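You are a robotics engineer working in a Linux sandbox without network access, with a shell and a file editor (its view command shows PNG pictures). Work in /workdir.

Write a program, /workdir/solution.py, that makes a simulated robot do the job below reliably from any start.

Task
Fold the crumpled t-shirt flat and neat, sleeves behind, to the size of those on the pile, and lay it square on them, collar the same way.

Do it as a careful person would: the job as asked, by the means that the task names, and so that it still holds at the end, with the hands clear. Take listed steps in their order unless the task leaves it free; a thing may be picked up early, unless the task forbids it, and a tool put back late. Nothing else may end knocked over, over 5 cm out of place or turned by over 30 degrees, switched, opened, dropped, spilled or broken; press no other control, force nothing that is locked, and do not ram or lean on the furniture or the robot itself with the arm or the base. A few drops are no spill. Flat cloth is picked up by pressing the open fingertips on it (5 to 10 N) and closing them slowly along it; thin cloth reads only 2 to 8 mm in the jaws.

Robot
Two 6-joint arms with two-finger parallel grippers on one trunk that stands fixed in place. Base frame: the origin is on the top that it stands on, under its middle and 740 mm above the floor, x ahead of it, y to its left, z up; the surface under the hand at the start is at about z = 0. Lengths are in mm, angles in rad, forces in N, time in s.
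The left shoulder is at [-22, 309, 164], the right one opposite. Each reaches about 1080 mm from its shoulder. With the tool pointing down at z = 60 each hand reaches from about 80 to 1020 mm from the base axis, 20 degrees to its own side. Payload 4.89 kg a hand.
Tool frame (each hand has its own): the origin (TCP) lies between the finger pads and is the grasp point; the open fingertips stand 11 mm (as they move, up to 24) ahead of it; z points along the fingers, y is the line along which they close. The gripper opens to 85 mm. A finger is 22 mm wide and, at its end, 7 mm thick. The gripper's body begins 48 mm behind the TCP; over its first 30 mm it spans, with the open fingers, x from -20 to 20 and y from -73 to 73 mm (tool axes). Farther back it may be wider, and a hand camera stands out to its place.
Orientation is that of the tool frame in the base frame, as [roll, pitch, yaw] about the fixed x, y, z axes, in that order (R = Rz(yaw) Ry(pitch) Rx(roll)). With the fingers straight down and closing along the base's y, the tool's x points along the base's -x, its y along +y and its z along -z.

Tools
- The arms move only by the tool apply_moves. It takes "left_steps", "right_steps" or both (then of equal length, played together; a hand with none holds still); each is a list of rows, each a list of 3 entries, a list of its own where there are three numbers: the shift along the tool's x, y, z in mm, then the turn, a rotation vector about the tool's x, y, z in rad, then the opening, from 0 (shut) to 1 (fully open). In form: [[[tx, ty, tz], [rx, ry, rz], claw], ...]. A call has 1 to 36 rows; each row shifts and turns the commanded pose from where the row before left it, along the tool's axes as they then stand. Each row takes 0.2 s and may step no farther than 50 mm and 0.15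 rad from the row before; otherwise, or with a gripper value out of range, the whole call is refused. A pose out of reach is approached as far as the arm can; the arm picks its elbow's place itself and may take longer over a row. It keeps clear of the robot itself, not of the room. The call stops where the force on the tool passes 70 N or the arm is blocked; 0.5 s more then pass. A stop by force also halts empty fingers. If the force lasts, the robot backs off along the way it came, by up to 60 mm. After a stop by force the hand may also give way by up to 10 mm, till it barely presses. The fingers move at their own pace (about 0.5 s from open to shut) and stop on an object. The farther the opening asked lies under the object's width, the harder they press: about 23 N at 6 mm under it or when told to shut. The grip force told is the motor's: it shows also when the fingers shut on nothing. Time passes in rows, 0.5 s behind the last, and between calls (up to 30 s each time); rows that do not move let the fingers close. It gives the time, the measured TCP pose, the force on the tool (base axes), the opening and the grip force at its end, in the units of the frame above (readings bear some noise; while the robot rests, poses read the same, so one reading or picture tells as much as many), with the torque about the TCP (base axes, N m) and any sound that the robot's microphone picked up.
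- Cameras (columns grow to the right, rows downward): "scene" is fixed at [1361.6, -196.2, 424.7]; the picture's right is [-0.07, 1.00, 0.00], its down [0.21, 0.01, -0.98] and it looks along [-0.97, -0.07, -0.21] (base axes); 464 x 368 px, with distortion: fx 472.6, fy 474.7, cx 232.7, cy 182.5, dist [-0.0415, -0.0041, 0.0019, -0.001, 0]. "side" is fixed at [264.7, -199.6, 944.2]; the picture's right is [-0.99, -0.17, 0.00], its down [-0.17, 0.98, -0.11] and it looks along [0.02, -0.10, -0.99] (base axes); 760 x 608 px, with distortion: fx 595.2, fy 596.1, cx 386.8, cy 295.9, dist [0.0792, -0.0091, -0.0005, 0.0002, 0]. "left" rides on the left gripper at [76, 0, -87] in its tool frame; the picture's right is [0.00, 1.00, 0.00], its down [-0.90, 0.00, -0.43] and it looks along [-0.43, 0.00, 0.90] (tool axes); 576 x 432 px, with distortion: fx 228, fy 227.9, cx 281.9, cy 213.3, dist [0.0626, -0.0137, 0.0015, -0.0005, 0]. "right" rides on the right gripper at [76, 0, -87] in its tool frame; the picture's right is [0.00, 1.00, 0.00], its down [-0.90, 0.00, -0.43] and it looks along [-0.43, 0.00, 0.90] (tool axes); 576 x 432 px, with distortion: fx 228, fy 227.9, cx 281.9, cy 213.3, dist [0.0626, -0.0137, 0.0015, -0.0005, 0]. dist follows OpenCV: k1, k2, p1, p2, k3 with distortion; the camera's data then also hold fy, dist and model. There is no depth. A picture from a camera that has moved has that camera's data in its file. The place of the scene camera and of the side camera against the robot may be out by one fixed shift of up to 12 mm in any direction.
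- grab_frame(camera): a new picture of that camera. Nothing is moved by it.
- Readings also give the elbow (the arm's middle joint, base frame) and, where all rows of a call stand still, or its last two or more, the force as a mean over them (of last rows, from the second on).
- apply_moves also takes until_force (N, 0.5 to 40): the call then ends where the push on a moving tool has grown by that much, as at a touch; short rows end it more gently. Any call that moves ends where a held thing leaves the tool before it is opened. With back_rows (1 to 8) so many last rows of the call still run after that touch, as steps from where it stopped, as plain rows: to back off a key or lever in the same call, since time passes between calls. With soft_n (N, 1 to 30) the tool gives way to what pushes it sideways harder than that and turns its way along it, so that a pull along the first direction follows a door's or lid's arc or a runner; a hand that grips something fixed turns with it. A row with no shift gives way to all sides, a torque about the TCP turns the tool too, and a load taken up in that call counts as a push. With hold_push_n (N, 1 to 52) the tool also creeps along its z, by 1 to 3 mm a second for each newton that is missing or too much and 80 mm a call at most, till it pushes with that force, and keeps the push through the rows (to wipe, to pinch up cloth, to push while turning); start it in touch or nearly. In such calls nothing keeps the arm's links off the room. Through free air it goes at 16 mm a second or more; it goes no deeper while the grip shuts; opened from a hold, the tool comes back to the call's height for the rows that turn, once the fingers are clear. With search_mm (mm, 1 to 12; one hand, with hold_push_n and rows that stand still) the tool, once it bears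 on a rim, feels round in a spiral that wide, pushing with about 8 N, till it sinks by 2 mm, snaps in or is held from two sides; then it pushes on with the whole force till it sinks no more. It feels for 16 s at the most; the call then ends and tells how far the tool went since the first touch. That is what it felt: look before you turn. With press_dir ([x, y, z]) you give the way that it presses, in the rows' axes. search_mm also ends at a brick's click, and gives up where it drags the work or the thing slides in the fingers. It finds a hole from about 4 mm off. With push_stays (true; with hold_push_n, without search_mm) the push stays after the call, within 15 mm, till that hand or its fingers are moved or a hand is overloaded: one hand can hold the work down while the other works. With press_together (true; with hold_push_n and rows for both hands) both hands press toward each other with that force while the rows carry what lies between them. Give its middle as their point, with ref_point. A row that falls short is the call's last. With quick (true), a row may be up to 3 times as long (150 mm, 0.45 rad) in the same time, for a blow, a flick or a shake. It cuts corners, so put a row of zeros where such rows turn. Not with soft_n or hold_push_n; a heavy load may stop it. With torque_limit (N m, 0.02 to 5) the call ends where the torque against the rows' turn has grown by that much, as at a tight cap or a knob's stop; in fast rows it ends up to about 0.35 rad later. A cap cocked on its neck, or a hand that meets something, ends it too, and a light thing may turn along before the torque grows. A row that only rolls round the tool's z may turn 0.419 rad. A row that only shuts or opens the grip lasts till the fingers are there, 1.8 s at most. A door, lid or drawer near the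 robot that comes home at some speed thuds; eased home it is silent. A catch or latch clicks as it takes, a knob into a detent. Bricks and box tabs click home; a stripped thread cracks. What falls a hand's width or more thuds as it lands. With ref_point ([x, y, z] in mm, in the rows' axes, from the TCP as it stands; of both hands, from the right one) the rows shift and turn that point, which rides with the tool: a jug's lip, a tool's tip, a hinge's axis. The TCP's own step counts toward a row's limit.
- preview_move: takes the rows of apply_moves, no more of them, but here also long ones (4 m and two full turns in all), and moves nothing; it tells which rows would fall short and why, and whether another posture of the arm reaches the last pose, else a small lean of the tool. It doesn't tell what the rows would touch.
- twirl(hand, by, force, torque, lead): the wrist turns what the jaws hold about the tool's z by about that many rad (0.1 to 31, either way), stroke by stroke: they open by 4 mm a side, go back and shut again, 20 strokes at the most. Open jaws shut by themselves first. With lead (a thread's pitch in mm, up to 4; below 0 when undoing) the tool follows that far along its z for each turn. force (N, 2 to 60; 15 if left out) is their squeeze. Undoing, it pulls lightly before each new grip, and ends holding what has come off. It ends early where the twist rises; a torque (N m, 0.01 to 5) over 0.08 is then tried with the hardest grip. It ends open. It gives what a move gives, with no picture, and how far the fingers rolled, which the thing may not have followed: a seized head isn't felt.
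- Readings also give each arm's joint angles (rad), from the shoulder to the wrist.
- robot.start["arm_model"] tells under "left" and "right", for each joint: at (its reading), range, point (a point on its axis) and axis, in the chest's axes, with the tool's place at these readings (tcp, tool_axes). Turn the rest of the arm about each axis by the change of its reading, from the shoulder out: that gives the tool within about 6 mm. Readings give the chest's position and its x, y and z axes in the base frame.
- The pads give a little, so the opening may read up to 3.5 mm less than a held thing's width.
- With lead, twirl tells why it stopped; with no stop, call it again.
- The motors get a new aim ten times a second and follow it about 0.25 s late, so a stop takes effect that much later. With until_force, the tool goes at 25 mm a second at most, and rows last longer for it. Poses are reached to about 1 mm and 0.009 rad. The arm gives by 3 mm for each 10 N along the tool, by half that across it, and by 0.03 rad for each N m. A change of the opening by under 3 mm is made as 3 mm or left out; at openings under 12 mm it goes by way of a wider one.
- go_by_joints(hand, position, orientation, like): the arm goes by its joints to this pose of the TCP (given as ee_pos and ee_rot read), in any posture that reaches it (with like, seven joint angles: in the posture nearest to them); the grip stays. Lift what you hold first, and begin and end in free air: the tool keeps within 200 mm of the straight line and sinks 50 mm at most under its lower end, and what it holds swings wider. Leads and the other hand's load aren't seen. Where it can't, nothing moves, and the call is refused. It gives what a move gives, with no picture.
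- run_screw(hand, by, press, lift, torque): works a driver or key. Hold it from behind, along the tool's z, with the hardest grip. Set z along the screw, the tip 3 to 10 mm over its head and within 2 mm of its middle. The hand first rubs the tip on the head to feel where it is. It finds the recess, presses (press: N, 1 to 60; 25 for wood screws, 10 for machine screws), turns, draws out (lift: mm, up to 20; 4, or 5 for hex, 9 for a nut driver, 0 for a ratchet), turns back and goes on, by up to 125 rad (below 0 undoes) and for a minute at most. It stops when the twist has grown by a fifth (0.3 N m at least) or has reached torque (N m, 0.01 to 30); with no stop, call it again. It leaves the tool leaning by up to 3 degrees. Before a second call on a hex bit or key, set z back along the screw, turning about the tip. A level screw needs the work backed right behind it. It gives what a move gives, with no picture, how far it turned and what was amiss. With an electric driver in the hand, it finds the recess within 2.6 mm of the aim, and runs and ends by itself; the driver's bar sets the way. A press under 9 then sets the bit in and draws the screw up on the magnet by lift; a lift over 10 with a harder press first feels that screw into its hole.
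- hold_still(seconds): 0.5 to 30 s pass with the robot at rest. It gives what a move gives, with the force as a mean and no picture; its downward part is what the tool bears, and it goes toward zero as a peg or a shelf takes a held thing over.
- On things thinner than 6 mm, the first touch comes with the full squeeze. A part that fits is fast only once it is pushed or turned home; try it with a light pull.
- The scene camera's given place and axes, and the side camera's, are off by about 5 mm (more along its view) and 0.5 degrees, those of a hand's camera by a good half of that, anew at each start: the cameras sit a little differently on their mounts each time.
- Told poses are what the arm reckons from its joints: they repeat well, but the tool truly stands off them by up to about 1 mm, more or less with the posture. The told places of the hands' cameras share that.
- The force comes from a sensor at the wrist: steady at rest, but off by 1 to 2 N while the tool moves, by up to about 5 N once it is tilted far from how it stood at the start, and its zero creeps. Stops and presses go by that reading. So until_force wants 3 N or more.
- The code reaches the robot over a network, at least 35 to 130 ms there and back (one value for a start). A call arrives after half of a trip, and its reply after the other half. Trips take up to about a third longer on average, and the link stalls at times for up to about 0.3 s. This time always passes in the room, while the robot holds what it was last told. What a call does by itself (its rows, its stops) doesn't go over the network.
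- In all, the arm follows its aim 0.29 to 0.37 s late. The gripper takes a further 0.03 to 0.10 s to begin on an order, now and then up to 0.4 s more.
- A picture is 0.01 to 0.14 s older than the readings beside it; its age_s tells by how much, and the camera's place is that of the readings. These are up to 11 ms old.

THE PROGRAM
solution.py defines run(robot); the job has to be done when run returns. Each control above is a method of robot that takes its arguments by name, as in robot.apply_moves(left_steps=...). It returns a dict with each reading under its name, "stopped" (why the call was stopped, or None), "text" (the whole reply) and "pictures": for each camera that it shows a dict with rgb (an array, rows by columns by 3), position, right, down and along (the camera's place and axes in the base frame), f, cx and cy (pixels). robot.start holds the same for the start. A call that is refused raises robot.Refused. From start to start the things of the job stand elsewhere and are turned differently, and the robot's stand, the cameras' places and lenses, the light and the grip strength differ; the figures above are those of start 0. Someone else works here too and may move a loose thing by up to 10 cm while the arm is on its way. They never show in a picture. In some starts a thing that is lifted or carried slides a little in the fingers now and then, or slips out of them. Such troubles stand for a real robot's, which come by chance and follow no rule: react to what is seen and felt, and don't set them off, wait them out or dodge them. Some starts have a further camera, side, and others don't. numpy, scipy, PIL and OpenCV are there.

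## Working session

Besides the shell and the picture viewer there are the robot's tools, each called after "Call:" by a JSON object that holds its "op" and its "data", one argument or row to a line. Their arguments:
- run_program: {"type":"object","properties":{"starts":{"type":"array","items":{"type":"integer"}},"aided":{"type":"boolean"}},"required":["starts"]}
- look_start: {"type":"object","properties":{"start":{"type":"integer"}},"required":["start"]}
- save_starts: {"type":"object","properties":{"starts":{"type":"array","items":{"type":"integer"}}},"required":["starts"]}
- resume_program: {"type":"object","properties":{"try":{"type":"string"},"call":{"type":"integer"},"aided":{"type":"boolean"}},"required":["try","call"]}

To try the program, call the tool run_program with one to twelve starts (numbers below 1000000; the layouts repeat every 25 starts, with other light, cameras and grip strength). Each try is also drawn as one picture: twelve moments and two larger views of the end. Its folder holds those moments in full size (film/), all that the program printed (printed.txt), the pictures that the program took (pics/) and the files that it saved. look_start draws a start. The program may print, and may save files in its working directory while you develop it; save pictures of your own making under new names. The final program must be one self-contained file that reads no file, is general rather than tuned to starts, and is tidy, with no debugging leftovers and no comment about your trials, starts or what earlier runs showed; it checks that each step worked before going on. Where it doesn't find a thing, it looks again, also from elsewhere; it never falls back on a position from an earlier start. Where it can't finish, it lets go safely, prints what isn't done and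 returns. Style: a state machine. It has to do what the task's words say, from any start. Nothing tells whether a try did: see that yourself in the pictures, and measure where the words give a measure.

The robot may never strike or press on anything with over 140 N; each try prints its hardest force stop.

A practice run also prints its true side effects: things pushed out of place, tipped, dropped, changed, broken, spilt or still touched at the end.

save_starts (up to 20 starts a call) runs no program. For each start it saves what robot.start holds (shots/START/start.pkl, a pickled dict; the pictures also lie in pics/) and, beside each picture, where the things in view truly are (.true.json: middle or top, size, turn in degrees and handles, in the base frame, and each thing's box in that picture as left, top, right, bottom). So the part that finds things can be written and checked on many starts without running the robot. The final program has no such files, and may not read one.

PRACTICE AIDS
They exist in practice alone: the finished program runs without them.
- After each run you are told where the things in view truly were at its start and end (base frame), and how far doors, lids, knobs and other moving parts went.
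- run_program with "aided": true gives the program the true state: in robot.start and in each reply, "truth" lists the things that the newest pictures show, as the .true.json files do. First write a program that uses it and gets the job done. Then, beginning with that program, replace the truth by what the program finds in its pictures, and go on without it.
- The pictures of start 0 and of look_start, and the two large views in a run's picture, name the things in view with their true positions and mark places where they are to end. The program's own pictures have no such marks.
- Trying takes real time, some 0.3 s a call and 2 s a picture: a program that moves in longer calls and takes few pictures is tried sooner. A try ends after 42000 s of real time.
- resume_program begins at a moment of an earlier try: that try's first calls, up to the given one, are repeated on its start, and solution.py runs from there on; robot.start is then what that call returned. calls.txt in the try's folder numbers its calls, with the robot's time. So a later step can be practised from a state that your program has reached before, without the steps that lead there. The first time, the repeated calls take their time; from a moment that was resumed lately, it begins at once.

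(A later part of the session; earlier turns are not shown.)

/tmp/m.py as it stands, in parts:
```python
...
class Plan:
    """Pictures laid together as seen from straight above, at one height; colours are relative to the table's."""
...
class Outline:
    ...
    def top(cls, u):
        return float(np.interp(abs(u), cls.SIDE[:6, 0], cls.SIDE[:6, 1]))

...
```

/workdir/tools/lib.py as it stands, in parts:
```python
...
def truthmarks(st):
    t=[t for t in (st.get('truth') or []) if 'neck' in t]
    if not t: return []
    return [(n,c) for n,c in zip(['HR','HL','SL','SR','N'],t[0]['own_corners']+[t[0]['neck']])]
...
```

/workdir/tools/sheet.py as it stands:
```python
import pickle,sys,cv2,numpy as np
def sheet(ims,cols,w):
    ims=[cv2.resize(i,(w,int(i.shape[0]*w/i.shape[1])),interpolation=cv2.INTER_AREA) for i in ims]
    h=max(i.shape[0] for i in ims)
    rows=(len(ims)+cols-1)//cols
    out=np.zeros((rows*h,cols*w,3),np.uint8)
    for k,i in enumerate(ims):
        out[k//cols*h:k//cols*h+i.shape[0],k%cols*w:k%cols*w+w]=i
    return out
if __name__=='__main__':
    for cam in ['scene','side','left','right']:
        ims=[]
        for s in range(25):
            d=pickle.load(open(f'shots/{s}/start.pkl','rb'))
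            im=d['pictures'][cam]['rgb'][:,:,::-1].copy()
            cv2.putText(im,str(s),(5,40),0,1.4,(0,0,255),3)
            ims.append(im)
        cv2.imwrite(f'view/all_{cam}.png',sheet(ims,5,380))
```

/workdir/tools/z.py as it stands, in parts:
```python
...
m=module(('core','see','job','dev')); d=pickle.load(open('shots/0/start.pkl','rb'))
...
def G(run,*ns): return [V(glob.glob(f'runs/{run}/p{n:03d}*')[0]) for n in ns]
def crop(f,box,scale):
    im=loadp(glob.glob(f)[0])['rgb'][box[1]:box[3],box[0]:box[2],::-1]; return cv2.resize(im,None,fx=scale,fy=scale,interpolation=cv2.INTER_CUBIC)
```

```bash
cd /workdir; cat tools/mock.py; cat tools/z.py; cat tools/show.py
```

```text
"""Stand-in for the robot: kinematics, clearances and a paper-like cloth."""
import sys,pickle,json,os,numpy as np,importlib.util,cv2,math
sys.path.insert(0,'/workdir/tools')
from kin import Kin
from scipy.spatial.transform import Rotation as Rot
from scipy.spatial import cKDTree
SIDE=np.array([(0,17),(45,12),(78,0),(93,18),(206,68),(365,185),(277,307),(236,283),(236,660)],float)
POLY=np.r_[SIDE,SIDE[:0:-1]*[-1,1]]
G=np.stack(np.meshgrid(np.arange(-366,367,3.),np.arange(0,661,3.)),-1).reshape(-1,2)
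G=G[[cv2.pointPolygonTest(POLY.astype('f4'),tuple(map(float,p)),False)>=0 for p in G]]
def nrm(v): return v/np.linalg.norm(v)
class Mock:
    class Refused(Exception): pass
    def __init__(s,n,m):
        d=pickle.load(open(f'/workdir/shots/{n}/start.pkl','rb')); s.start=d; s.m=m; s.rng=np.random.default_rng(n)
        d['truth']=json.load(open(f'/workdir/shots/{n}/pics/000_side.true.json'))['things']
        s.K={h:Kin(d['arm_model'][h],np.array(d['chest position'])) for h in('left','right')}
        s.q={h:s.K[h].at.copy() for h in s.K}; s.p={h:np.array(d[h+'_ee_pos']) for h in s.K}; s.R={h:Rot.from_euler('xyz',d[h+'_ee_rot']).as_matrix() for h in s.K}
        s.w={h:85. for h in s.K}; s.t=0; s.arms={h:m.Arm(h,d) for h in s.K}
        t=[t for t in d['truth'] if 'neck' in t][0]
        s.P=np.array(t['centre'][:2])+(G-[0,330])*[.5,.55]; s.hold={}; s.top={}; s.w0={}; s.face=0; s.pile=np.array([161,244 if n%25 in(9,20) else 294.]); s.f={h:np.zeros(3) for h in s.K}
    def rep(s,stopped=None):
        r={'stopped':stopped,'text':'','time':round(s.t,1),'pictures':{}}
        for h in s.K:
            r[h+'_ee_pos']=s.p[h].round(1).tolist(); r[h+'_ee_rot']=Rot.from_matrix(s.R[h]).as_euler('xyz').tolist()
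            q=s.q[h]; r[h+'_joint angles']=[q[0],q[1],0,*q[2:]]; r[h+'_contact_force']=s.f[h].tolist(); r[h+'_width']=s.w[h]
        return r
    def cloth(s):
        hs=list(s.hold)
        if len(hs)==1 and s.top[hs[0]]>700:
            h=hs[0]; d=np.linalg.norm(G-G[s.hold[h]],axis=1); e=G[d.argmax()]-G[s.hold[h]]; c=(G-G[s.hold[h]])@nrm(e[::-1]*[1,-1])
            s.P=s.p[h][:2]+np.c_[c*0.25,d-170]; s.face=0
        if len(hs)==2:
            a,b=G[s.hold['left']],G[s.hold['right']]; A,B=s.p['left'][:2],s.p['right'][:2]
            T=max(0,np.linalg.norm(A-B)-np.linalg.norm(a-b)+20)*0.15; u=np.r_[nrm(A-B),0]; s.f={'left':-T*u,'right':T*u}
            e=nrm(a-b); E=nrm(A-B); c=(G-b)@(e[::-1]*[1,-1])
            tag=s.dev.tag; U=np.where(abs(G[:,0])>140,np.sign(G[:,0])*280-G[:,0],G[:,0]); n=E[::-1]*[1,-1]
            if tag=='fold_across':
                if s.p['left'][2]>200: s.P=(A+B)/2-np.outer(np.maximum(G[:,1]-365,0),n)+np.outer(U,E); s.hemat=((A+B)/2-295*n)
                else:
                    L=(np.linalg.norm((A+B)/2-s.hemat)+61+625)/2; s.P=(A+B)/2-61*n+np.outer(np.where(G[:,1]<L,G[:,1],np.maximum(2*L-G[:,1],L-260)),n)+np.outer(U,E); s.L=L
                s.face=0
            elif tag in('stack','restack'):
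                s.P=(A+B)/2+np.outer(np.where(G[:,1]<s.L,G[:,1]-s.L,s.L-G[:,1]),n)+np.outer(U,E); s.face=1
            elif tag=='spread' and min(s.top.values())>400:
                if s.w0.get('laid'):
                    mid=(s.w0['B']+B)/2; e2=nrm(A-mid); n2=e2[::-1]*[1,-1]; d=(s.w0['P']-(A-26*n2))@n2; s.P=s.w0['P']-2*np.outer(np.minimum(d,0),n2)
                else:
                    s.P=(A+B)/2+np.outer((G-(a+b)/2)@e,E)+np.outer(abs(c)-26,n); s.face=-np.sign(a[0])
                    if s.p['left'][2]<60: s.w0={'laid':1,'B':B.copy(),'P':s.P.copy()}
            elif tag=='fold_far_side' and min(s.top.values())>45:
                g=nrm(np.array([s.P[G[:,0]==0][0]-s.P[G[:,0]==0][-1]])[0]); n=g[::-1]*[1,-1]
                mid=(s.at+B)/2@n-11; d=s.P0@n-mid; s.P=s.P0-2*np.outer(np.maximum(d,0),n)
        else: s.f={h:np.zeros(3) for h in s.K}; s.w0={}
    def apply_moves(s,**kw):
        k=3 if kw.get('quick') else 1
        ns=[len(kw[h+'_steps']) for h in s.K if h+'_steps' in kw]; assert len(set(ns))==1 and 1<=ns[0]<=36
        s.t+=0.2*ns[0]+0.8+(1 if 'hold_push_n' in kw else 0)
        bad={h:[] for h in s.K}; near=(999,); pole=(999,); back=(999,); stopped=None
        for i in range(ns[0]):
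            for h in s.K:
                if h+'_steps' not in kw: continue
                d,rv,o=kw[h+'_steps'][i]
                assert np.linalg.norm(d)<=50*k+1e-6 and np.linalg.norm(rv)<=0.15*k and 0<=o<=1,(d,rv,o)
                s.p[h]=s.p[h]+s.R[h]@d; s.R[h]=s.R[h]@Rot.from_rotvec(rv).as_matrix()
                if o>0: s.hold.pop(h,None)
                elif 'hold_push_n' in kw:
                    dd=np.linalg.norm(s.P-s.p[h][:2],axis=1)
                    if dd.min()<10:
                        c=np.flatnonzero(dd<dd.min()+2.5); s.hold[h]=c[np.argmin(abs(G[c,0]))]; s.top[h]=0; s.at=s.p['right'][:2].copy(); s.P0=s.P.copy()
                s.w[h]=round(o*85,1) if o>0 else 3.0*(h in s.hold)
                if h in s.hold: s.top[h]=max(s.top[h],s.p[h][2])
                s.q[h],e=s.K[h].ik(s.p[h],s.R[h],s.q[h])
                W=s.p[h]-242*s.R[h][:,2]; rr=np.linalg.norm((W-s.K[h].pt[0])[:2])
                if e>2 or rr<np.interp(s.p[h][2],[300,600],[258,170]) or abs(np.sin(s.q[h][4]))<0.25: bad[h].append((s.p[h].round().tolist(),round(e),round(rr),s.q[h].round(2).tolist()))
                if 'until_force' in kw and s.p[h][2]<59: stopped='touch'
            r=s.rep()
            for a in s.arms.values(): a.read(r)
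            L={h:a.limbs() for h,a in s.arms.items()}
            near=min(near,(round(s.m.clearance(L['left'],L['right'])),i,s.p['left'].round().tolist(),s.p['right'].round().tolist()))
            for h in L: pole=min(pole,(round(s.m.clearance(L[h],[(np.array([0,0,0.]),np.array([0,0,60.]),45),(np.array([-60,0,105.]),np.array([45,0,105.]),33),(np.array([0,0,100.]),np.array([-120,0,800.]),18)])),h,s.p[h].round().tolist()))
            for h in L: back=min(back,(round(min(min(a[0],b[0])-r for a,b,r in L[h])),h,s.p[h].round().tolist()))
            if stopped: break
        s.cloth(); s.n=getattr(s,'n',0)+1
        for h in s.K:
            if bad[h]: print('  REACH',round(s.t),s.dev.tag,h,len(bad[h]),bad[h][0],bad[h][-1])
        if near[0]<40: print('  ARMS',round(s.t),s.dev.tag,near)
        if back[0]<-238: print('  BACK',round(s.t),s.dev.tag,back)
        if pole[0]<25: print('  POLE',round(s.t),s.dev.tag,pole)
        return s.rep(stopped)
    def grab_frame(s,camera):
        p=dict(s.start['pictures'][camera])
        if camera in s.K:
            R=s.R[camera]; p['position']=s.p[camera]+R@[76,0,-87]; p['right']=R@[0,1,0]; p['down']=R@[-.903,0,-.43]; p['along']=R@[-.43,0,.903]; p['dist']=np.zeros(5)
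            v,u=np.mgrid[:432,:576]; ray=((u-p['cx'])/p['f'])[...,None]*p['right']+((v-p['cy'])/p.get('fy',p['f']))[...,None]*p['down']+p['along']
            def px(P): return np.round((np.asarray(P)[...,::-1]+[1200,400])/2).astype('i4')
            tex=np.full((700,1100,3),(205,198,178),'u1'); m=np.zeros((700,1100),'u1'); q=np.clip(px(s.P),0,[1099,699]); m[q[:,1],q[:,0]]=1
            tex[cv2.morphologyEx(m,cv2.MORPH_CLOSE,np.ones((4,4),'u1'))>0]=(58,92,145)
            if s.face>0:
                q=np.clip(px(s.P[(abs(abs(G[:,0])-70)<45)&(abs(G[:,1]-200)<12)]),0,[1099,699]); m[:]=0; m[q[:,1],q[:,0]]=1; tex[cv2.dilate(m,np.ones((2,2),'u1'))>0]=(200,200,200)
            tex[475:]=(120,125,128)
            pl=np.zeros((700,1100),'u1'); cv2.fillPoly(pl,[px(s.pile+s.m.Outline(290,384).corners[:,::-1]-[12,0])],1)
            def hit(z):
                P=p['position']-ray*((p['position'][2]-z)/np.minimum(ray[...,2:],-1e-3)); return ((P[...,1]+1200)/2).astype('f4'),((P[...,0]+400)/2).astype('f4')
            p['rgb']=cv2.remap(tex,*hit(4),1,borderValue=(120,125,128)); p['rgb'][cv2.remap(pl,*hit(29),0)>0]=(58,92,145)
        r=s.rep(); r['pictures']={camera:p}
        t=dict([t for t in s.start['truth'] if 'neck' in t][0]); at=lambda u,v:[*s.P[np.linalg.norm(G-[u,v],axis=1).argmin()],5]
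        t['own_corners']=[at(-230,655),at(230,655),at(360,185),at(-360,185)]; t['neck']=at(0,18); r['truth']=[t]; return r
    def preview_move(s,**kw): return {'text':'every row is in reach'}
    def hold_still(s,seconds): s.t+=seconds; return s.rep()
if __name__=='__main__':
    spec=importlib.util.spec_from_file_location('solution','/workdir/solution.py'); m=importlib.util.module_from_spec(spec); spec.loader.exec_module(m)
    for n in sys.argv[1:]:
        os.system(f'rm -rf /tmp/mock{n}; mkdir -p /tmp/mock{n}'); os.chdir(f'/tmp/mock{n}')
        r=Mock(int(n),m); r.dev=type('D',(),{'tag':''})
        if hasattr(m,'DevRobot'):
            init=getattr(m,'_init',m.DevRobot.__init__); m._init=init
            def new(self,robot): init(self,robot); robot.dev=self
            m.DevRobot.__init__=new
        m.run(r); print('start',n,'sim time',round(r.t))
import sys; sys.path.insert(0,'tools')
from lib import *
m=module(('core','see','job','dev')); d=pickle.load(open('shots/0/start.pkl','rb'))
def V(f):
    p=loadp(f); st={**d,**p['state']}; v=m.View(p,p['camera'],{h:m.Arm(h,st) for h in m.HANDS}); v.state=st; return v
def G(run,*ns): return [V(glob.glob(f'runs/{run}/p{n:03d}*')[0]) for n in ns]
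def crop(f,box,scale):
    im=loadp(glob.glob(f)[0])['rgb'][box[1]:box[3],box[0]:box[2],::-1]; return cv2.resize(im,None,fx=scale,fy=scale,interpolation=cv2.INTER_CUBIC)
import sys,glob,pickle,cv2,numpy as np
sys.path.insert(0,'/workdir/tools')
from sheet import sheet
def load(f):
    if f.endswith('.pkl'):
        p=pickle.load(open(f,'rb')); return (cv2.imdecode(p['png'],1) if 'png' in p else p['rgb'])[:,:,::-1].copy()
    return cv2.imread(f)
if __name__=='__main__':
    cols=int(sys.argv[1]); w=int(sys.argv[2]); ims=[]
    for f in sys.argv[3:]:
        im=load(f); im=cv2.resize(im,(w,int(im.shape[0]*w/im.shape[1])),interpolation=cv2.INTER_AREA if im.shape[1]>w else cv2.INTER_CUBIC)
        t=f.split('/'); cv2.putText(im,(t[1] if len(t)>2 else '')+' '+t[-1][:-4],(3,14),0,0.45,(0,0,255),1); ims.append(im)
    cv2.imwrite('/workdir/view/a.png',sheet(ims,cols,w))
```

```bash
cd /workdir; ls runs/013_start12 runs/014_start12; cat runs/013_start12/log.txt | cut -c1-200
```

```text
runs/013_start12:
calls.txt
film
film.png
log.txt
p001_take_shoulders_left.pkl
p002_take_shoulders_right.pkl
p003_stack_right.pkl
p004_stack_left.pkl
p005_stack_scene.pkl
p006_stack_right.pkl
p007_stack_left.pkl
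p008_stack_scene.pkl
p009_stack_right.pkl
p010_stack_left.pkl
p011_stack_scene.pkl
p012_inspect_left.pkl
p013_inspect_scene.pkl
p014_restack_right.pkl
p015_restack_left.pkl
p016_restack_scene.pkl
p017_inspect_left.pkl
p018_inspect_scene.pkl
pics
printed.txt
solution.py
v01.jpg

runs/014_start12:
calls.txt
film
film.png
log.txt
p001_survey_left.pkl
p002_survey_right.pkl
p003_survey_left.pkl
p004_survey_right.pkl
p005_take_shoulders_left.pkl
p006_take_shoulders_right.pkl
p007_fold_across_left.pkl
p008_fold_across_right.pkl
p009_fold_across_right.pkl
p010_fold_across_left.pkl
p011_fold_across_scene.pkl
p012_take_fold_left.pkl
p013_take_fold_left.pkl
pics
printed.txt
solution.py
v01.jpg
v02.jpg
v03.jpg
v04.jpg
v05.jpg
Tue Dec 29 04:15:36 2026
-- take_shoulders at call 0
#1 pic 1 left take_shoulders ([[360, -658, 17], [230, -645, 1], [333, -152, 5], [343, -94, 15], [242, -21, 2]], 0.53)
#2 pic 2 right take_shoulders ([[360, -658, 17], [230, -645, 1], [333, -152, 5], [343, -94, 15], [242, -21, 2]], 0.53)
#3 [   26] t=98.1 take_shoulders n=17  L[132 -62 31] w35.6 F[0.2 -0.2 0.2] R[378 -41 32] w36.1 F[-0.7 0.1 -0.3] 
#4 [  258] t=105.8 take_shoulders n=9 push L[132 -63 28] w5.9 F[1.1 -0.8 6.9] R[379 -42 28] w5.9 F[-0.9 -0.1 7.4] 
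   1 t=105.8 take_shoulders>stack w 278 l 664 bulge 13 mis 4.3
   pile [[344. 292.]] 0.0 279 363 top 38.0 edge 550.0
-- stack at call 4
#5 [  421] t=111.7 stack n=25  L[248 419 710] w3.3 F[0.2 -0.9 -1.0] R[245 161 708] w4.8 F[-0.6 -1.3 0.7] 
#6 pic 3 right stack ([[201, 273, 79], [203, 466, 43], [171, 387, 489], [211, 160, 557], [273, 309, 666]], 0.08)
#7 pic 4 left stack ([[201, 271, 79], [208, 471, 44], [174, 382, 489], [218, 160, 556], [273, 309, 665]], 0.08)
#8 pic 5 scene stack ([[204, 268, 78], [210, 467, 43], [183, 375, 488], [214, 161, 557], [273, 309, 666]], 0.08)
#9 [  551] t=116.5 stack n=19  L[571 420 377] w3.3 F[-0.3 -0.4 -0.3] R[568 162 378] w4.4 F[-0.7 0.1 -0.3] 
#10 pic 6 right stack ([[209, 266, 47], [208, 439, 14], [495, 366, 161], [499, 168, 222], [595, 306, 338]], 0.34)
#11 pic 7 left stack ([[209, 266, 47], [208, 439, 14], [493, 367, 162], [501, 166, 222], [595, 306, 338]], 0.34)
#12 pic 8 scene stack ([[209, 266, 47], [208, 439, 14], [497, 368, 160], [499, 167, 222], [595, 306, 338]], 0.34)
#13 [  701] t=121.3 stack n=19  L[220 420 75] w3.3 F[0.2 -1.3 4.6] R[218 164 75] w5.3 F[-0.6 0.1 4.4] 
#14 pic 9 right stack ([[206, 270, 41], [209, 438, 13], [296, 391, 48], [235, 250, 54], [235, 319, 71]], 0.26)
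#15 pic 10 left stack ([[206, 270, 41], [209, 438, 13], [296, 391, 48], [235, 250, 54], [235, 319, 71]], 0.26)
#16 pic 11 scene stack ([[206, 270, 41], [209, 438, 13], [296, 391, 48], [235, 250, 54], [235, 319, 71]], 0.26)
#17 [  782] t=123.4 stack n=1  L[219 420 75] w36.1 F[-1.5 0.3 2.8] R[218 164 75] w36.1 F[-0.2 0.6 1.0] 
-- inspect at call 17
#18 [  846] t=125.5 inspect n=7  L[363 271 528] w35.2 F[0.0 0.2 -0.3] R[468 -152 328] w36.1 F[0.3 0.7 0.0] 
#19 pic 12 left inspect ([[206, 270, 41], [214, 438, 8], [298, 390, 47], [236, 251, 57], [193, 318, 67]], 0.28)
#20 pic 13 scene inspect ([[206, 270, 41], [214, 438, 8], [298, 390, 47], [236, 251, 57], [193, 318, 67]], 0.28)
fold at 355.0
-- restack at call 20
#21 [  926] t=128.4 restack n=5  L[485 409 297] w35.2 F[-0.8 0.7 0.2] R[484 173 297] w36.1 F[-1.2 1.9 -1.3] 
#22 [  989] t=131.0 restack n=5  L[504 410 76] w35.2 F[-0.2 0.5 0.2] R[503 175 76] w36.1 F[-1.3 2.2 -0.4] 
#23 [ 1147] t=136.0 restack n=9 push L[498 410 62] w0.9 F[2.0 0.6 5.9] R[497 174 60] w0.0 F[2.1 2.6 6.5] 
#24 [ 1202] t=137.9 restack n=6  L[503 410 74] w44.4 F[0.0 0.4 0.5] R[503 174 73] w44.0 F[-0.8 1.7 -0.6] 
#25 [ 1476] t=145.8 restack n=9 push L[498 410 64] w2.9 F[-0.3 0.0 8.1] R[498 175 61] w1.1 F[1.4 1.5 8.2] 
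#26 [ 1536] t=147.6 restack n=5  L[499 410 64] w2.9 F[-1.1 -0.1 11.5] R[503 175 72] w53.2 F[-0.8 0.8 -1.1] 
#27 [ 1660] t=151.1 restack n=9 push L[498 410 63] w2.4 F[-0.4 1.7 8.3] R[499 174 60] w0.0 F[-0.3 0.0 5.8] 
#28 pic 14 right restack ([[208, 285, 39], [224, 453, 4], [309, 403, 44], [237, 265, 56], [168, 347, 39]], 0.29)
#29 pic 15 left restack ([[208, 285, 39], [224, 453, 4], [309, 403, 44], [237, 265, 56], [168, 347, 39]], 0.29)
#30 pic 16 scene restack ([[208, 285, 39], [224, 453, 4], [309, 403, 44], [237, 265, 56], [168, 347, 39]], 0.29)
#31 [ 1761] t=153.7 restack n=1  L[499 410 65] w35.6 F[0.3 0.6 3.3] R[499 175 62] w36.7 F[0.1 2.8 4.0] 
-- inspect at call 31
#32 [ 1809] t=156.8 inspect n=7  L[365 271 526] w35.6 F[-0.7 -0.2 -0.1] R[468 -150 327] w36.1 F[-0.1 1.1 -0.5] 
#33 pic 17 left inspect ([[215, 278, 41], [226, 446, 3], [311, 399, 46], [244, 259, 58], [172, 338, 40]], 0.29)
#34 pic 18 scene inspect ([[215, 278, 41], [226, 446, 3], [311, 399, 46], [244, 259, 58], [172, 338, 40]], 0.29)
fold at 363.0
Tue Dec 29 04:45:47 2026
```

```bash
cd /workdir; cat runs/014_start12/log.txt | cut -c1-200; cat runs/014_start12/printed.txt | head; cat tools/lib.py
```

```text
Tue Dec 29 04:59:03 2026
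-- survey at call 0
#1 pic 1 left survey ([[530, -415, 5], [295, -743, 2], [513, -555, 11], [179, -40, 22], [400, -207, 2]], 0.53)
#2 pic 2 right survey ([[530, -415, 5], [295, -743, 2], [513, -555, 11], [179, -40, 22], [400, -207, 2]], 0.53)
   halves [[0.92, 72.0, 312.0], [0.89, 46.0, 290.0]]
   1 t=51.7 survey>take_side mis 0.25 lw False up True cr 339 382
-- take_side at call 2
#3 [   28] t=55.9 take_side n=13  L[449 -332 30] w35.6 F[0.0 -0.1 0.4] R[275 -745 30] w35.6 F[0.2 0.9 0.1] 
#4 [  234] t=64.0 take_side n=9 push L[449 -332 27] w5.3 F[-0.4 -1.4 7.1] R[275 -745 28] w6.8 F[0.1 0.7 7.4] 
-- spread at call 4
#5 [  286] t=67.0 spread n=10  L[606 -40 565] w3.3 F[-0.1 -2.0 -1.7] R[604 -622 568] w2.4 F[-0.3 0.9 -1.0] 
#6 [  300] t=67.9 spread n=1  L[605 -16 566] w3.3 F[-0.3 -2.4 -1.2] R[604 -646 568] w2.4 F[0.4 0.8 -0.8] 
#7 [  387] t=73.4 spread n=19  L[124 -50 34] w3.3 F[1.1 -0.1 1.6] R[134 -675 35] w2.4 F[-0.9 1.9 -0.9] 
#8 [  441] t=76.2 spread n=6  L[124 -50 34] w3.3 F[1.2 -0.1 1.8] R[233 -660 37] w2.4 F[-0.7 2.2 -0.4] 
#9 [  458] t=77.4 spread n=1  L[124 -50 34] w35.2 F[0.3 -0.4 -0.2] R[233 -660 37] w35.2 F[-1.0 2.2 -1.0] 
-- survey at call 9
#10 [  485] t=80.5 survey n=11  L[300 -80 556] w35.2 F[0.2 0.1 -0.2] R[329 -582 558] w35.2 F[0.1 0.5 -0.4] 
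#11 pic 3 left survey ([[556, -602, 3], [209, -676, 19], [314, -162, 9], [569, -80, -45], [230, -3, 2]], 0.75)
#12 pic 4 right survey ([[556, -602, 3], [209, -676, 19], [314, -162, 9], [569, -80, -45], [230, -3, 2]], 0.75)
   halves [[-0.08, 151.0, 350.0], [-0.08, 151.0, 350.0]]
   2 t=80.5 survey>fold_far_side mis 0.16 lw True up False cr 127 175
-- fold_far_side at call 12
#13 [  501] t=84.0 fold_far_side n=10  L[521 -70 26] w35.2 F[0.1 0.0 0.9] R[519 -582 28] w35.2 F[-0.1 0.2 0.2] 
#14 [  577] t=87.1 fold_far_side n=9 push L[521 -71 26] w2.9 F[-1.3 0.8 7.0] R[520 -582 27] w2.9 F[0.4 0.4 6.5] 
#15 [  678] t=90.3 fold_far_side n=12  L[288 -97 36] w2.4 F[0.1 -1.6 0.2] R[395 -595 35] w2.4 F[0.7 -1.1 1.8] 
#16 [  712] t=91.4 fold_far_side n=1  L[288 -97 35] w35.6 F[0.0 -1.0 -0.1] R[395 -595 35] w35.2 F[0.8 -1.4 1.5] 
-- take_shoulders at call 16
#17 [  746] t=95.0 take_shoulders n=9  L[301 -81 557] w35.6 F[-0.3 -0.2 -0.5] R[331 -583 557] w35.2 F[0.1 0.9 -0.2] 
#18 pic 5 left take_shoulders ([[427, -617, 28], [228, -675, 20], [321, -165, 8], [368, -70, 13], [238, -4, 2]], 0.55)
#19 pic 6 right take_shoulders ([[427, -617, 28], [228, -675, 20], [321, -165, 8], [368, -70, 13], [238, -4, 2]], 0.55)
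#20 [  774] t=99.2 take_shoulders n=16  L[126 -56 28] w35.6 F[-0.2 -0.1 1.3] R[382 -21 30] w35.6 F[0.6 0.1 0.1] 
#21 [ 1014] t=107.4 take_shoulders n=9 push L[126 -56 28] w6.8 F[0.9 -0.5 7.2] R[383 -21 29] w5.9 F[-0.1 -0.6 7.4] 
   3 t=107.4 take_shoulders>fold_across w 288 l 668 bulge 15 mis 5.2
-- fold_across at call 21
#22 [ 1103] t=112.1 fold_across n=19  L[257 138 343] w4.0 F[0.3 -0.3 -0.2] R[523 135 344] w2.0 F[-0.2 0.6 -0.6] 
#23 pic 7 left fold_across ([[445, -175, 28], [245, -201, 20], [292, 45, 148], [546, 112, 169], [373, 166, 326]], 0.31)
#24 pic 8 right fold_across ([[445, -175, 28], [245, -201, 20], [275, 36, 151], [546, 109, 168], [373, 165, 328]], 0.31)
#25 [ 1197] t=116.1 fold_across n=15  L[216 -221 35] w4.0 F[0.0 0.3 2.9] R[481 -251 34] w2.0 F[-2.4 0.7 2.1] 
#26 pic 9 right fold_across ([[444, -175, 11], [248, -201, 5], [220, -173, 15], [464, -191, 2], [334, -216, 38]], 0.27)
#27 pic 10 left fold_across ([[444, -175, 11], [248, -201, 5], [220, -173, 15], [464, -191, 2], [334, -216, 38]], 0.27)
#28 pic 11 scene fold_across ([[444, -175, 11], [248, -201, 5], [220, -173, 15], [464, -191, 2], [334, -215, 38]], 0.27)
#29 [ 1237] t=117.5 fold_across n=1  L[216 -221 35] w36.1 F[0.1 -0.3 0.8] R[481 -251 34] w36.1 F[-1.4 0.2 0.4] 
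   4 t=117.5 fold_across>take_fold hem [ 353. -198.] -96.3
-- take_fold at call 29
#30 [ 1298] t=121.7 take_fold n=16  L[367 -69 448] w36.1 F[0.3 -0.2 -0.5] R[449 -401 326] w36.1 F[0.1 0.5 -0.1] 
#31 [ 1302] t=123.4 take_fold n=5  L[397 263 128] w36.1 F[0.1 -0.2 0.1] R[450 -401 326] w36.1 F[0.1 0.4 -0.6] 
#32 [ 1306] t=125.3 take_fold n=6  L[377 272 527] w36.1 F[-0.2 0.2 -0.5] R[450 -401 326] w36.1 F[-0.2 0.3 -0.7] 
#33 pic 12 left take_fold ([[442, -172, 12], [253, -196, 10], [224, -167, 18], [462, -188, 3], [330, -278, 2]], 0.3)
#34 [ 1310] t=127.1 take_fold n=3  L[388 1 527] w36.1 F[-0.3 0.3 -0.4] R[449 -401 326] w36.1 F[0.1 0.3 -0.2] 
#35 pic 13 left take_fold ([[442, -172, 12], [253, -196, 10], [224, -167, 18], [462, -188, 3], [330, -278, 2]], 0.3)
#36 [ 1335] t=131.2 take_fold n=16  L[242 80 33] w36.3 F[-0.5 0.5 7.0] R[485 64 34] w36.3 F[-0.4 -1.0 6.6] 
#37 [ 1571] t=139.4 take_fold n=9 push L[242 79 30] w1.5 F[0.3 0.1 6.7] R[486 64 36] w7.7 F[-0.2 0.9 7.2] 
#38 [ 1631] t=141.1 take_fold n=5  L[242 80 30] w44.0 F[0.1 0.5 2.7] R[486 64 36] w7.7 F[-0.4 1.1 7.3] 
#39 [ 1709] t=144.0 take_fold n=9 push L[242 79 29] w2.0 F[0.5 -0.5 8.5] R[486 64 36] w7.7 F[-0.4 1.1 6.9] 
#40 [ 1760] t=145.8 take_fold n=5  L[242 79 29] w52.8 F[-0.4 0.1 2.4] R[486 64 36] w7.7 F[-0.5 1.0 7.1] 
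#41 [ 1862] t=149.4 take_fold n=9 push L[242 79 29] w2.0 F[0.2 -0.5 8.6] R[486 64 36] w7.7 F[-0.4 1.4 7.2] 
   5 t=149.4 take_fold>stack w 287 l 369 bulge 12 mis 6.1
   pile [[343. 298.]] 0.5 281 365 top 38.0 edge 550.0
-- stack at call 41
#42 [ 1939] t=152.2 stack n=27  L[247 186 311] w2.0 F[0.1 -0.4 -0.7] R[471 103 314] w6.8 F[0.6 0.2 -0.9] STOP stopped in row 11 (left hand): the arm was blocked (upper arm on something outside); the c
     text: the left upper arm leant on something, up to 25 N
-- recover at call 42
Tue Dec 29 05:31:22 2026
import sys,pickle,glob,cv2,re,types,time,numpy as np
sys.path.insert(0,'/workdir/tools')
from sheet import sheet
def module(parts=('core','see','job')):
    m=types.ModuleType('m'); exec(compile(''.join(open(f'/workdir/src/{p}.py').read() for p in parts),'/tmp/m.py','exec'),m.__dict__)
    open('/tmp/m.py','w').write(''.join(open(f'/workdir/src/{p}.py').read() for p in parts)); return m
def loadp(f):
    p=pickle.load(open(f,'rb'))
    if 'png' in p: p['rgb']=cv2.imdecode(p['png'],1)
    return p
def loadview(f,mod):
    p=loadp(f); st=p['state']
    arms={h:mod.Arm(h,st) for h in mod.HANDS}
    v=mod.View(p,p['camera'],arms); v.state=st; v.arms=arms
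    return v
def top(plan,marks=(),scale=1.0,label='',box=(0,620,-900,250),gain=1.0,im=None):
    im=np.clip(plan.colour*[215,208,190]*gain,0,255).astype('u1') if im is None else im
    i0,i1=[int((x-plan.LOW[0])/2) for x in box[:2]]; j0,j1=[int((y-plan.LOW[1])/2) for y in box[2:]]
    im=im[i0:i1,j0:j1][::-1,::-1,::-1].copy()
    im=cv2.resize(im,None,fx=scale,fy=scale,interpolation=cv2.INTER_AREA if scale<1 else cv2.INTER_CUBIC)
    def px(p): return (int(((box[3]-p[1])/2-0.5)*scale),int(((box[1]-p[0])/2-0.5)*scale))
    for x in range(-300,1000,100):
        for y in range(-1100,800,100): cv2.circle(im,px((x,y)),1,(0,0,255),-1)
        cv2.putText(im,str(x),(2,px((x,0))[1]+3),0,0.33,(0,200,255),1)
    for y in range(-1100,800,100): cv2.putText(im,str(y),(px((0,y))[0]-12,im.shape[0]-3),0,0.33,(0,200,255),1)
    for m in marks:
        if isinstance(m[0],str):
            c=m[2] if len(m)>2 else (0,255,255)
            cv2.circle(im,px(m[1]),3,c,1); cv2.putText(im,m[0],(px(m[1])[0]+4,px(m[1])[1]-3),0,0.4,c,1)
        else:
            cv2.polylines(im,[np.array([px(q) for q in m[0]])],True,m[1],1)
    cv2.putText(im,label,(30,14),0,0.5,(255,0,255),1)
    return im
def truthmarks(st):
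    t=[t for t in (st.get('truth') or []) if 'neck' in t]
    if not t: return []
    return [(n,c) for n,c in zip(['HR','HL','SL','SR','N'],t[0]['own_corners']+[t[0]['neck']])]
def laymarks(m,lay):
    O=m.FLAT.corners; O=np.concatenate([np.linspace(a,b,20) for a,b in zip(O,np.roll(O,-1,0))])
    return [([lay.place(p) for p in O],(0,255,0))]
```

```bash
cd /workdir; python3 tools/show.py 3 560 runs/013_start12/p003* runs/013_start12/p005* runs/013_start12/p008* runs/013_start12/p012* runs/013_start12/p013* runs/014_start12/p013* runs/014_start12/v02.jpg runs/014_start12/v03.jpg runs/013_start12/v01.jpg
```

```text
(no output)
```

View /workdir/view/a.png

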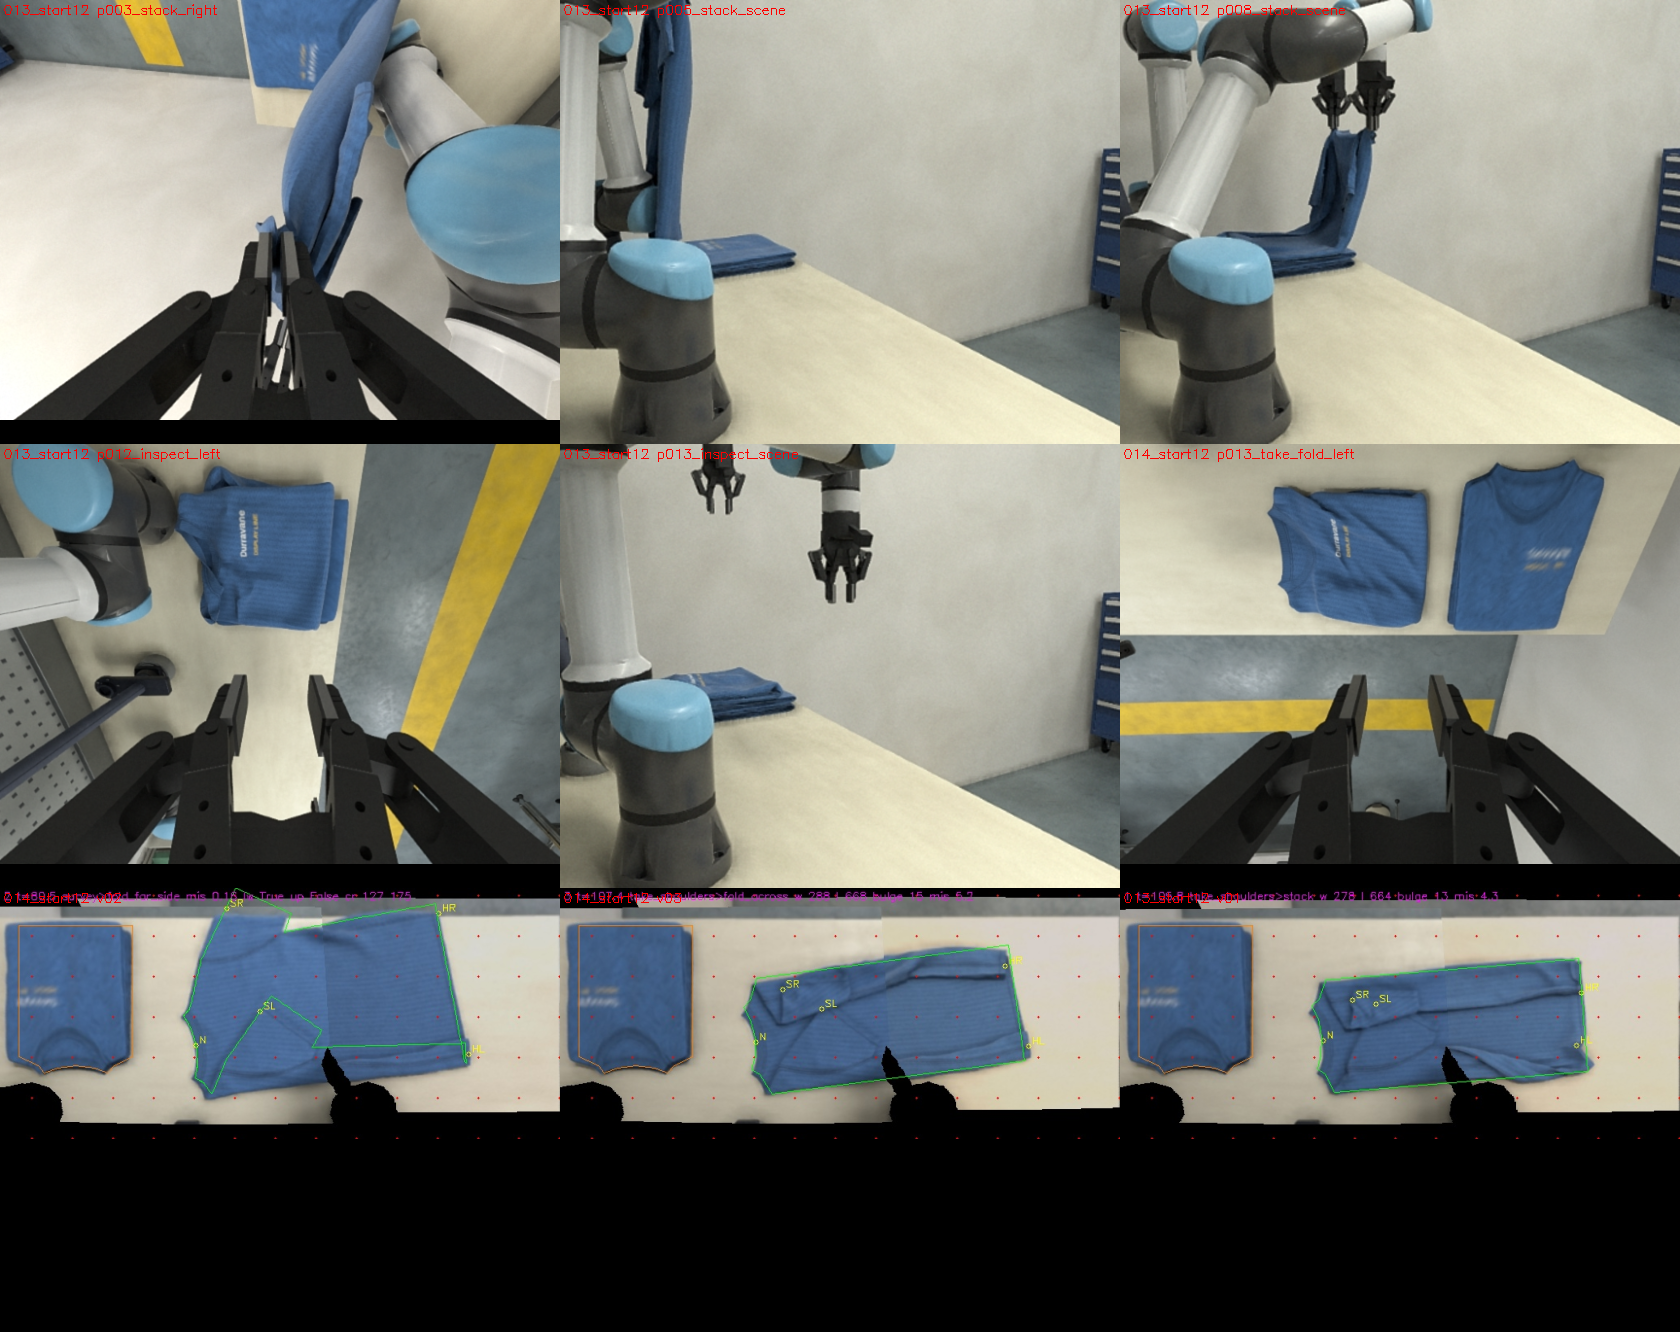

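```bash
cd /workdir; cat > /tmp/a.py <<'E'
import sys; sys.path.insert(0,'tools')
from z import *
ims=[crop('runs/013_start12/p012*',(160,10,380,210),4),crop('runs/014_start12/p013*',(130,10,350,210),4),crop('runs/013_start12/p010*',(100,80,480,400),2.3),crop('runs/013_start12/p009*',(100,80,480,400),2.3)]
cv2.imwrite('view/a.png',sheet(ims,2,880))
E
python3 /tmp/a.py
```

```text
(no output)
```

View /workdir/view/a.png

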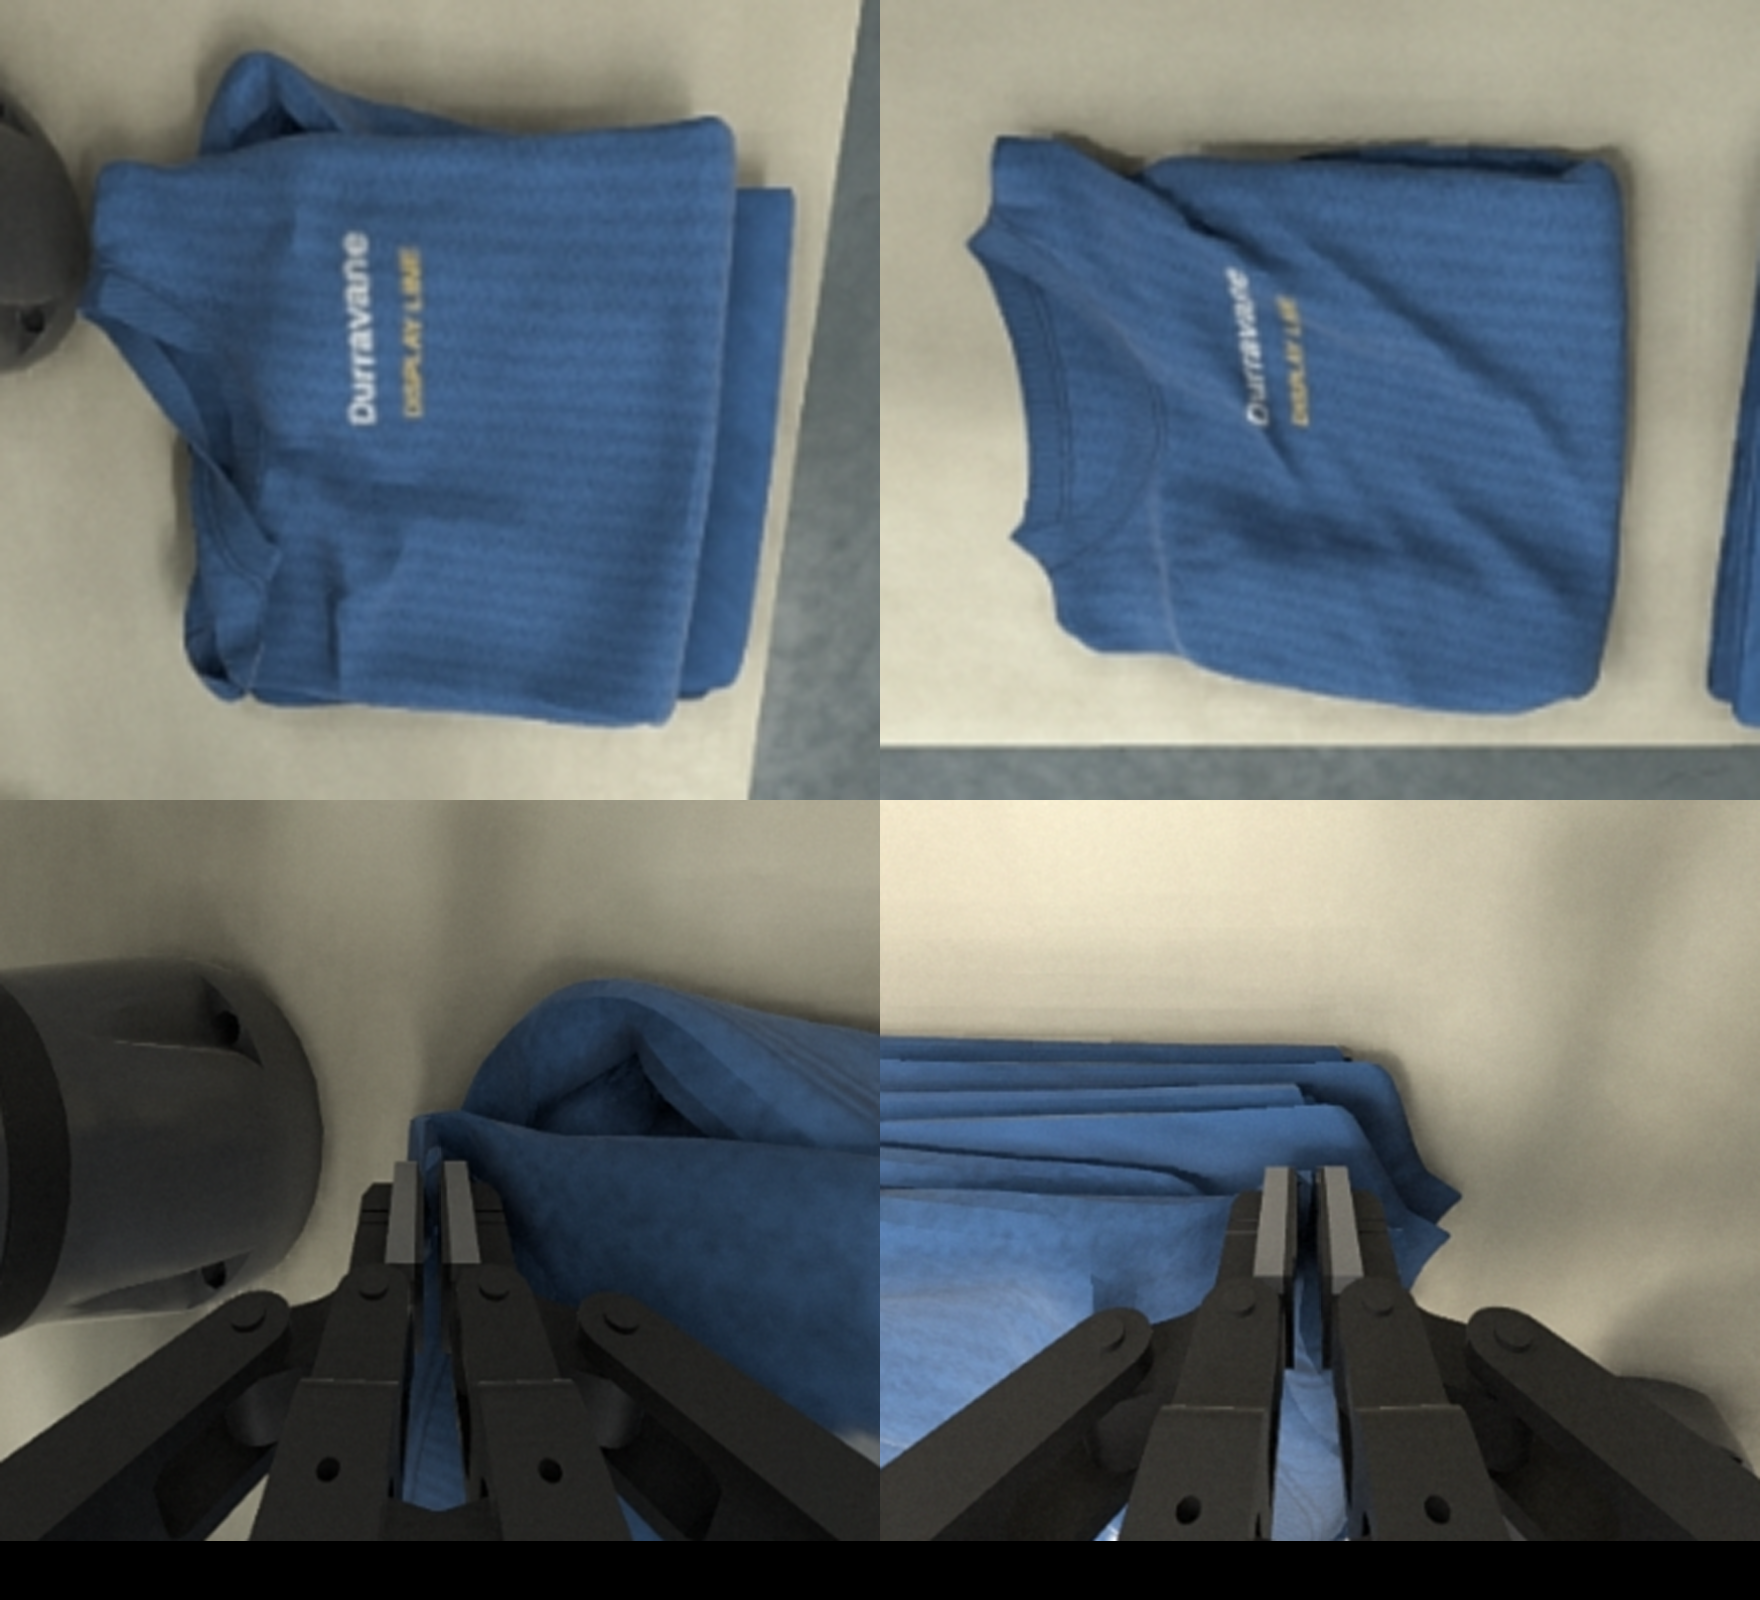

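```bash
cd /workdir; cat > /tmp/a.py <<'E'
import sys; sys.path.insert(0,'tools')
from z import *
vs=G('014_start12',1,2); p=m.Plan(vs,4.0)
a=top(p,truthmarks(vs[0].state)+[('g',(449,-332),(255,255,255)),('g',(275,-745),(255,255,255))],scale=2.6,box=(100,600,-860,20))
vs=G('014_start12',3,4); p=m.Plan(vs,4.0)
b=top(p,truthmarks(vs[0].state),scale=2.6,box=(80,600,-800,80))
cv2.imwrite('view/a.png',np.vstack([a,b]))
E
python3 /tmp/a.py
```

```text
(no output)
```

View /workdir/view/a.png

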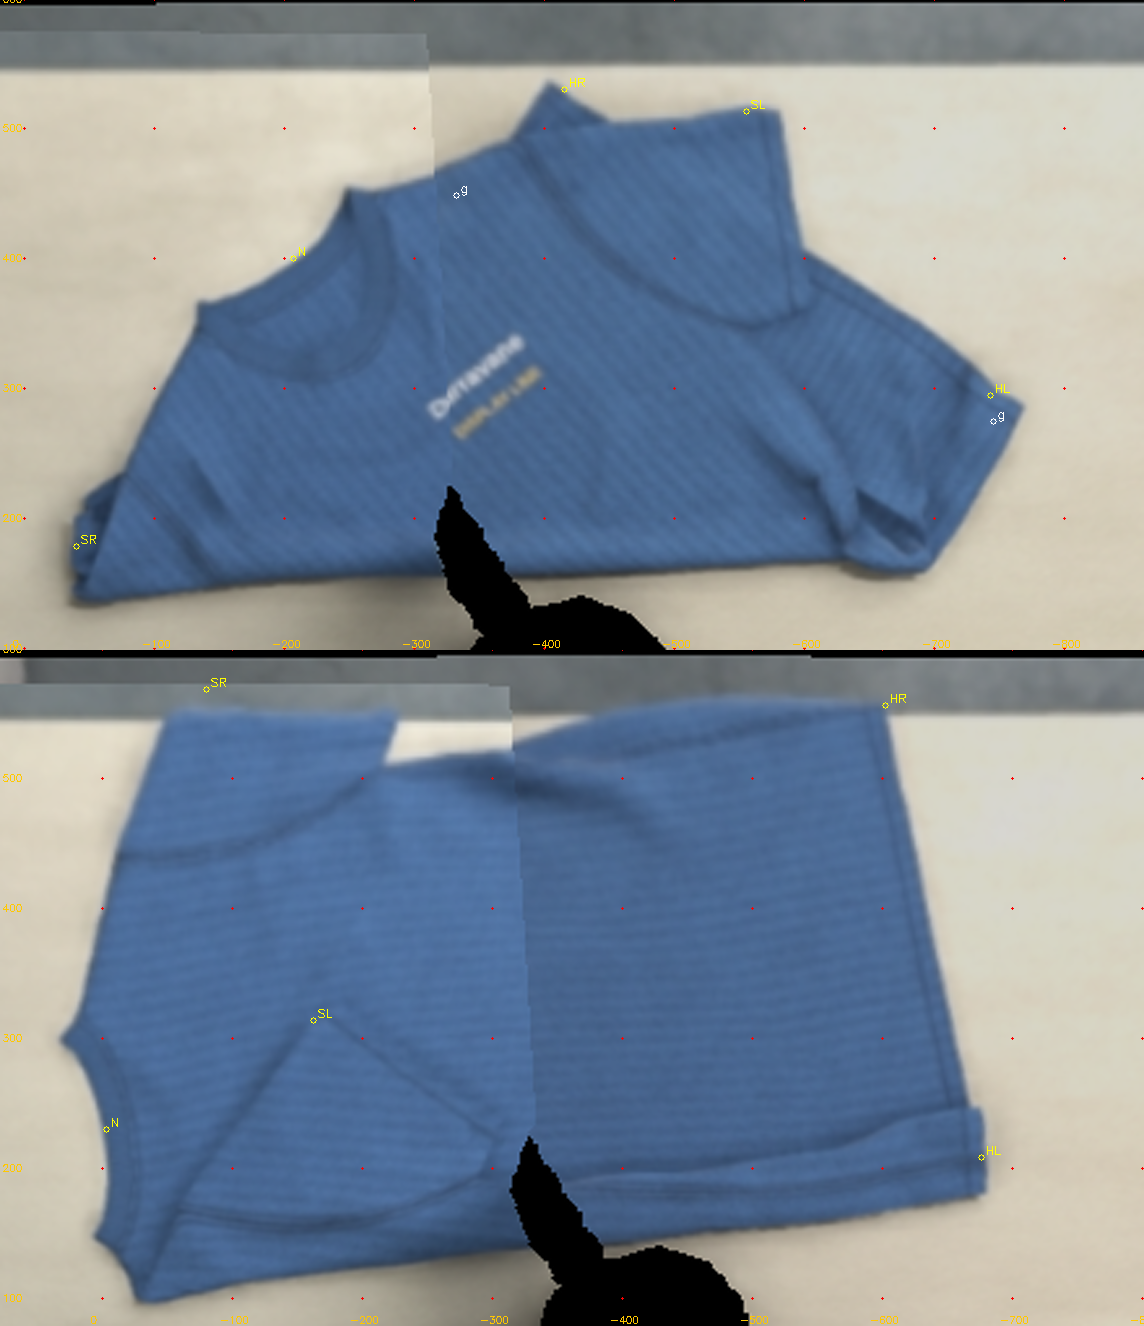

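```bash
cd /workdir; cat > /tmp/a.py <<'E'
import sys; sys.path.insert(0,'tools')
from z import *
vs=G('014_start12',5,6); p=m.Plan(vs,8.0)
a=top(p,truthmarks(vs[0].state),scale=3,box=(70,540,-760,60),gain=1.25)
vs=G('013_start12',1,2); p=m.Plan(vs,8.0)
b=top(p,truthmarks(vs[0].state),scale=3,box=(70,540,-760,60),gain=1.25)
cv2.imwrite('view/a.png',np.vstack([a,b]))
E
python3 /tmp/a.py
```

```text
(no output)
```

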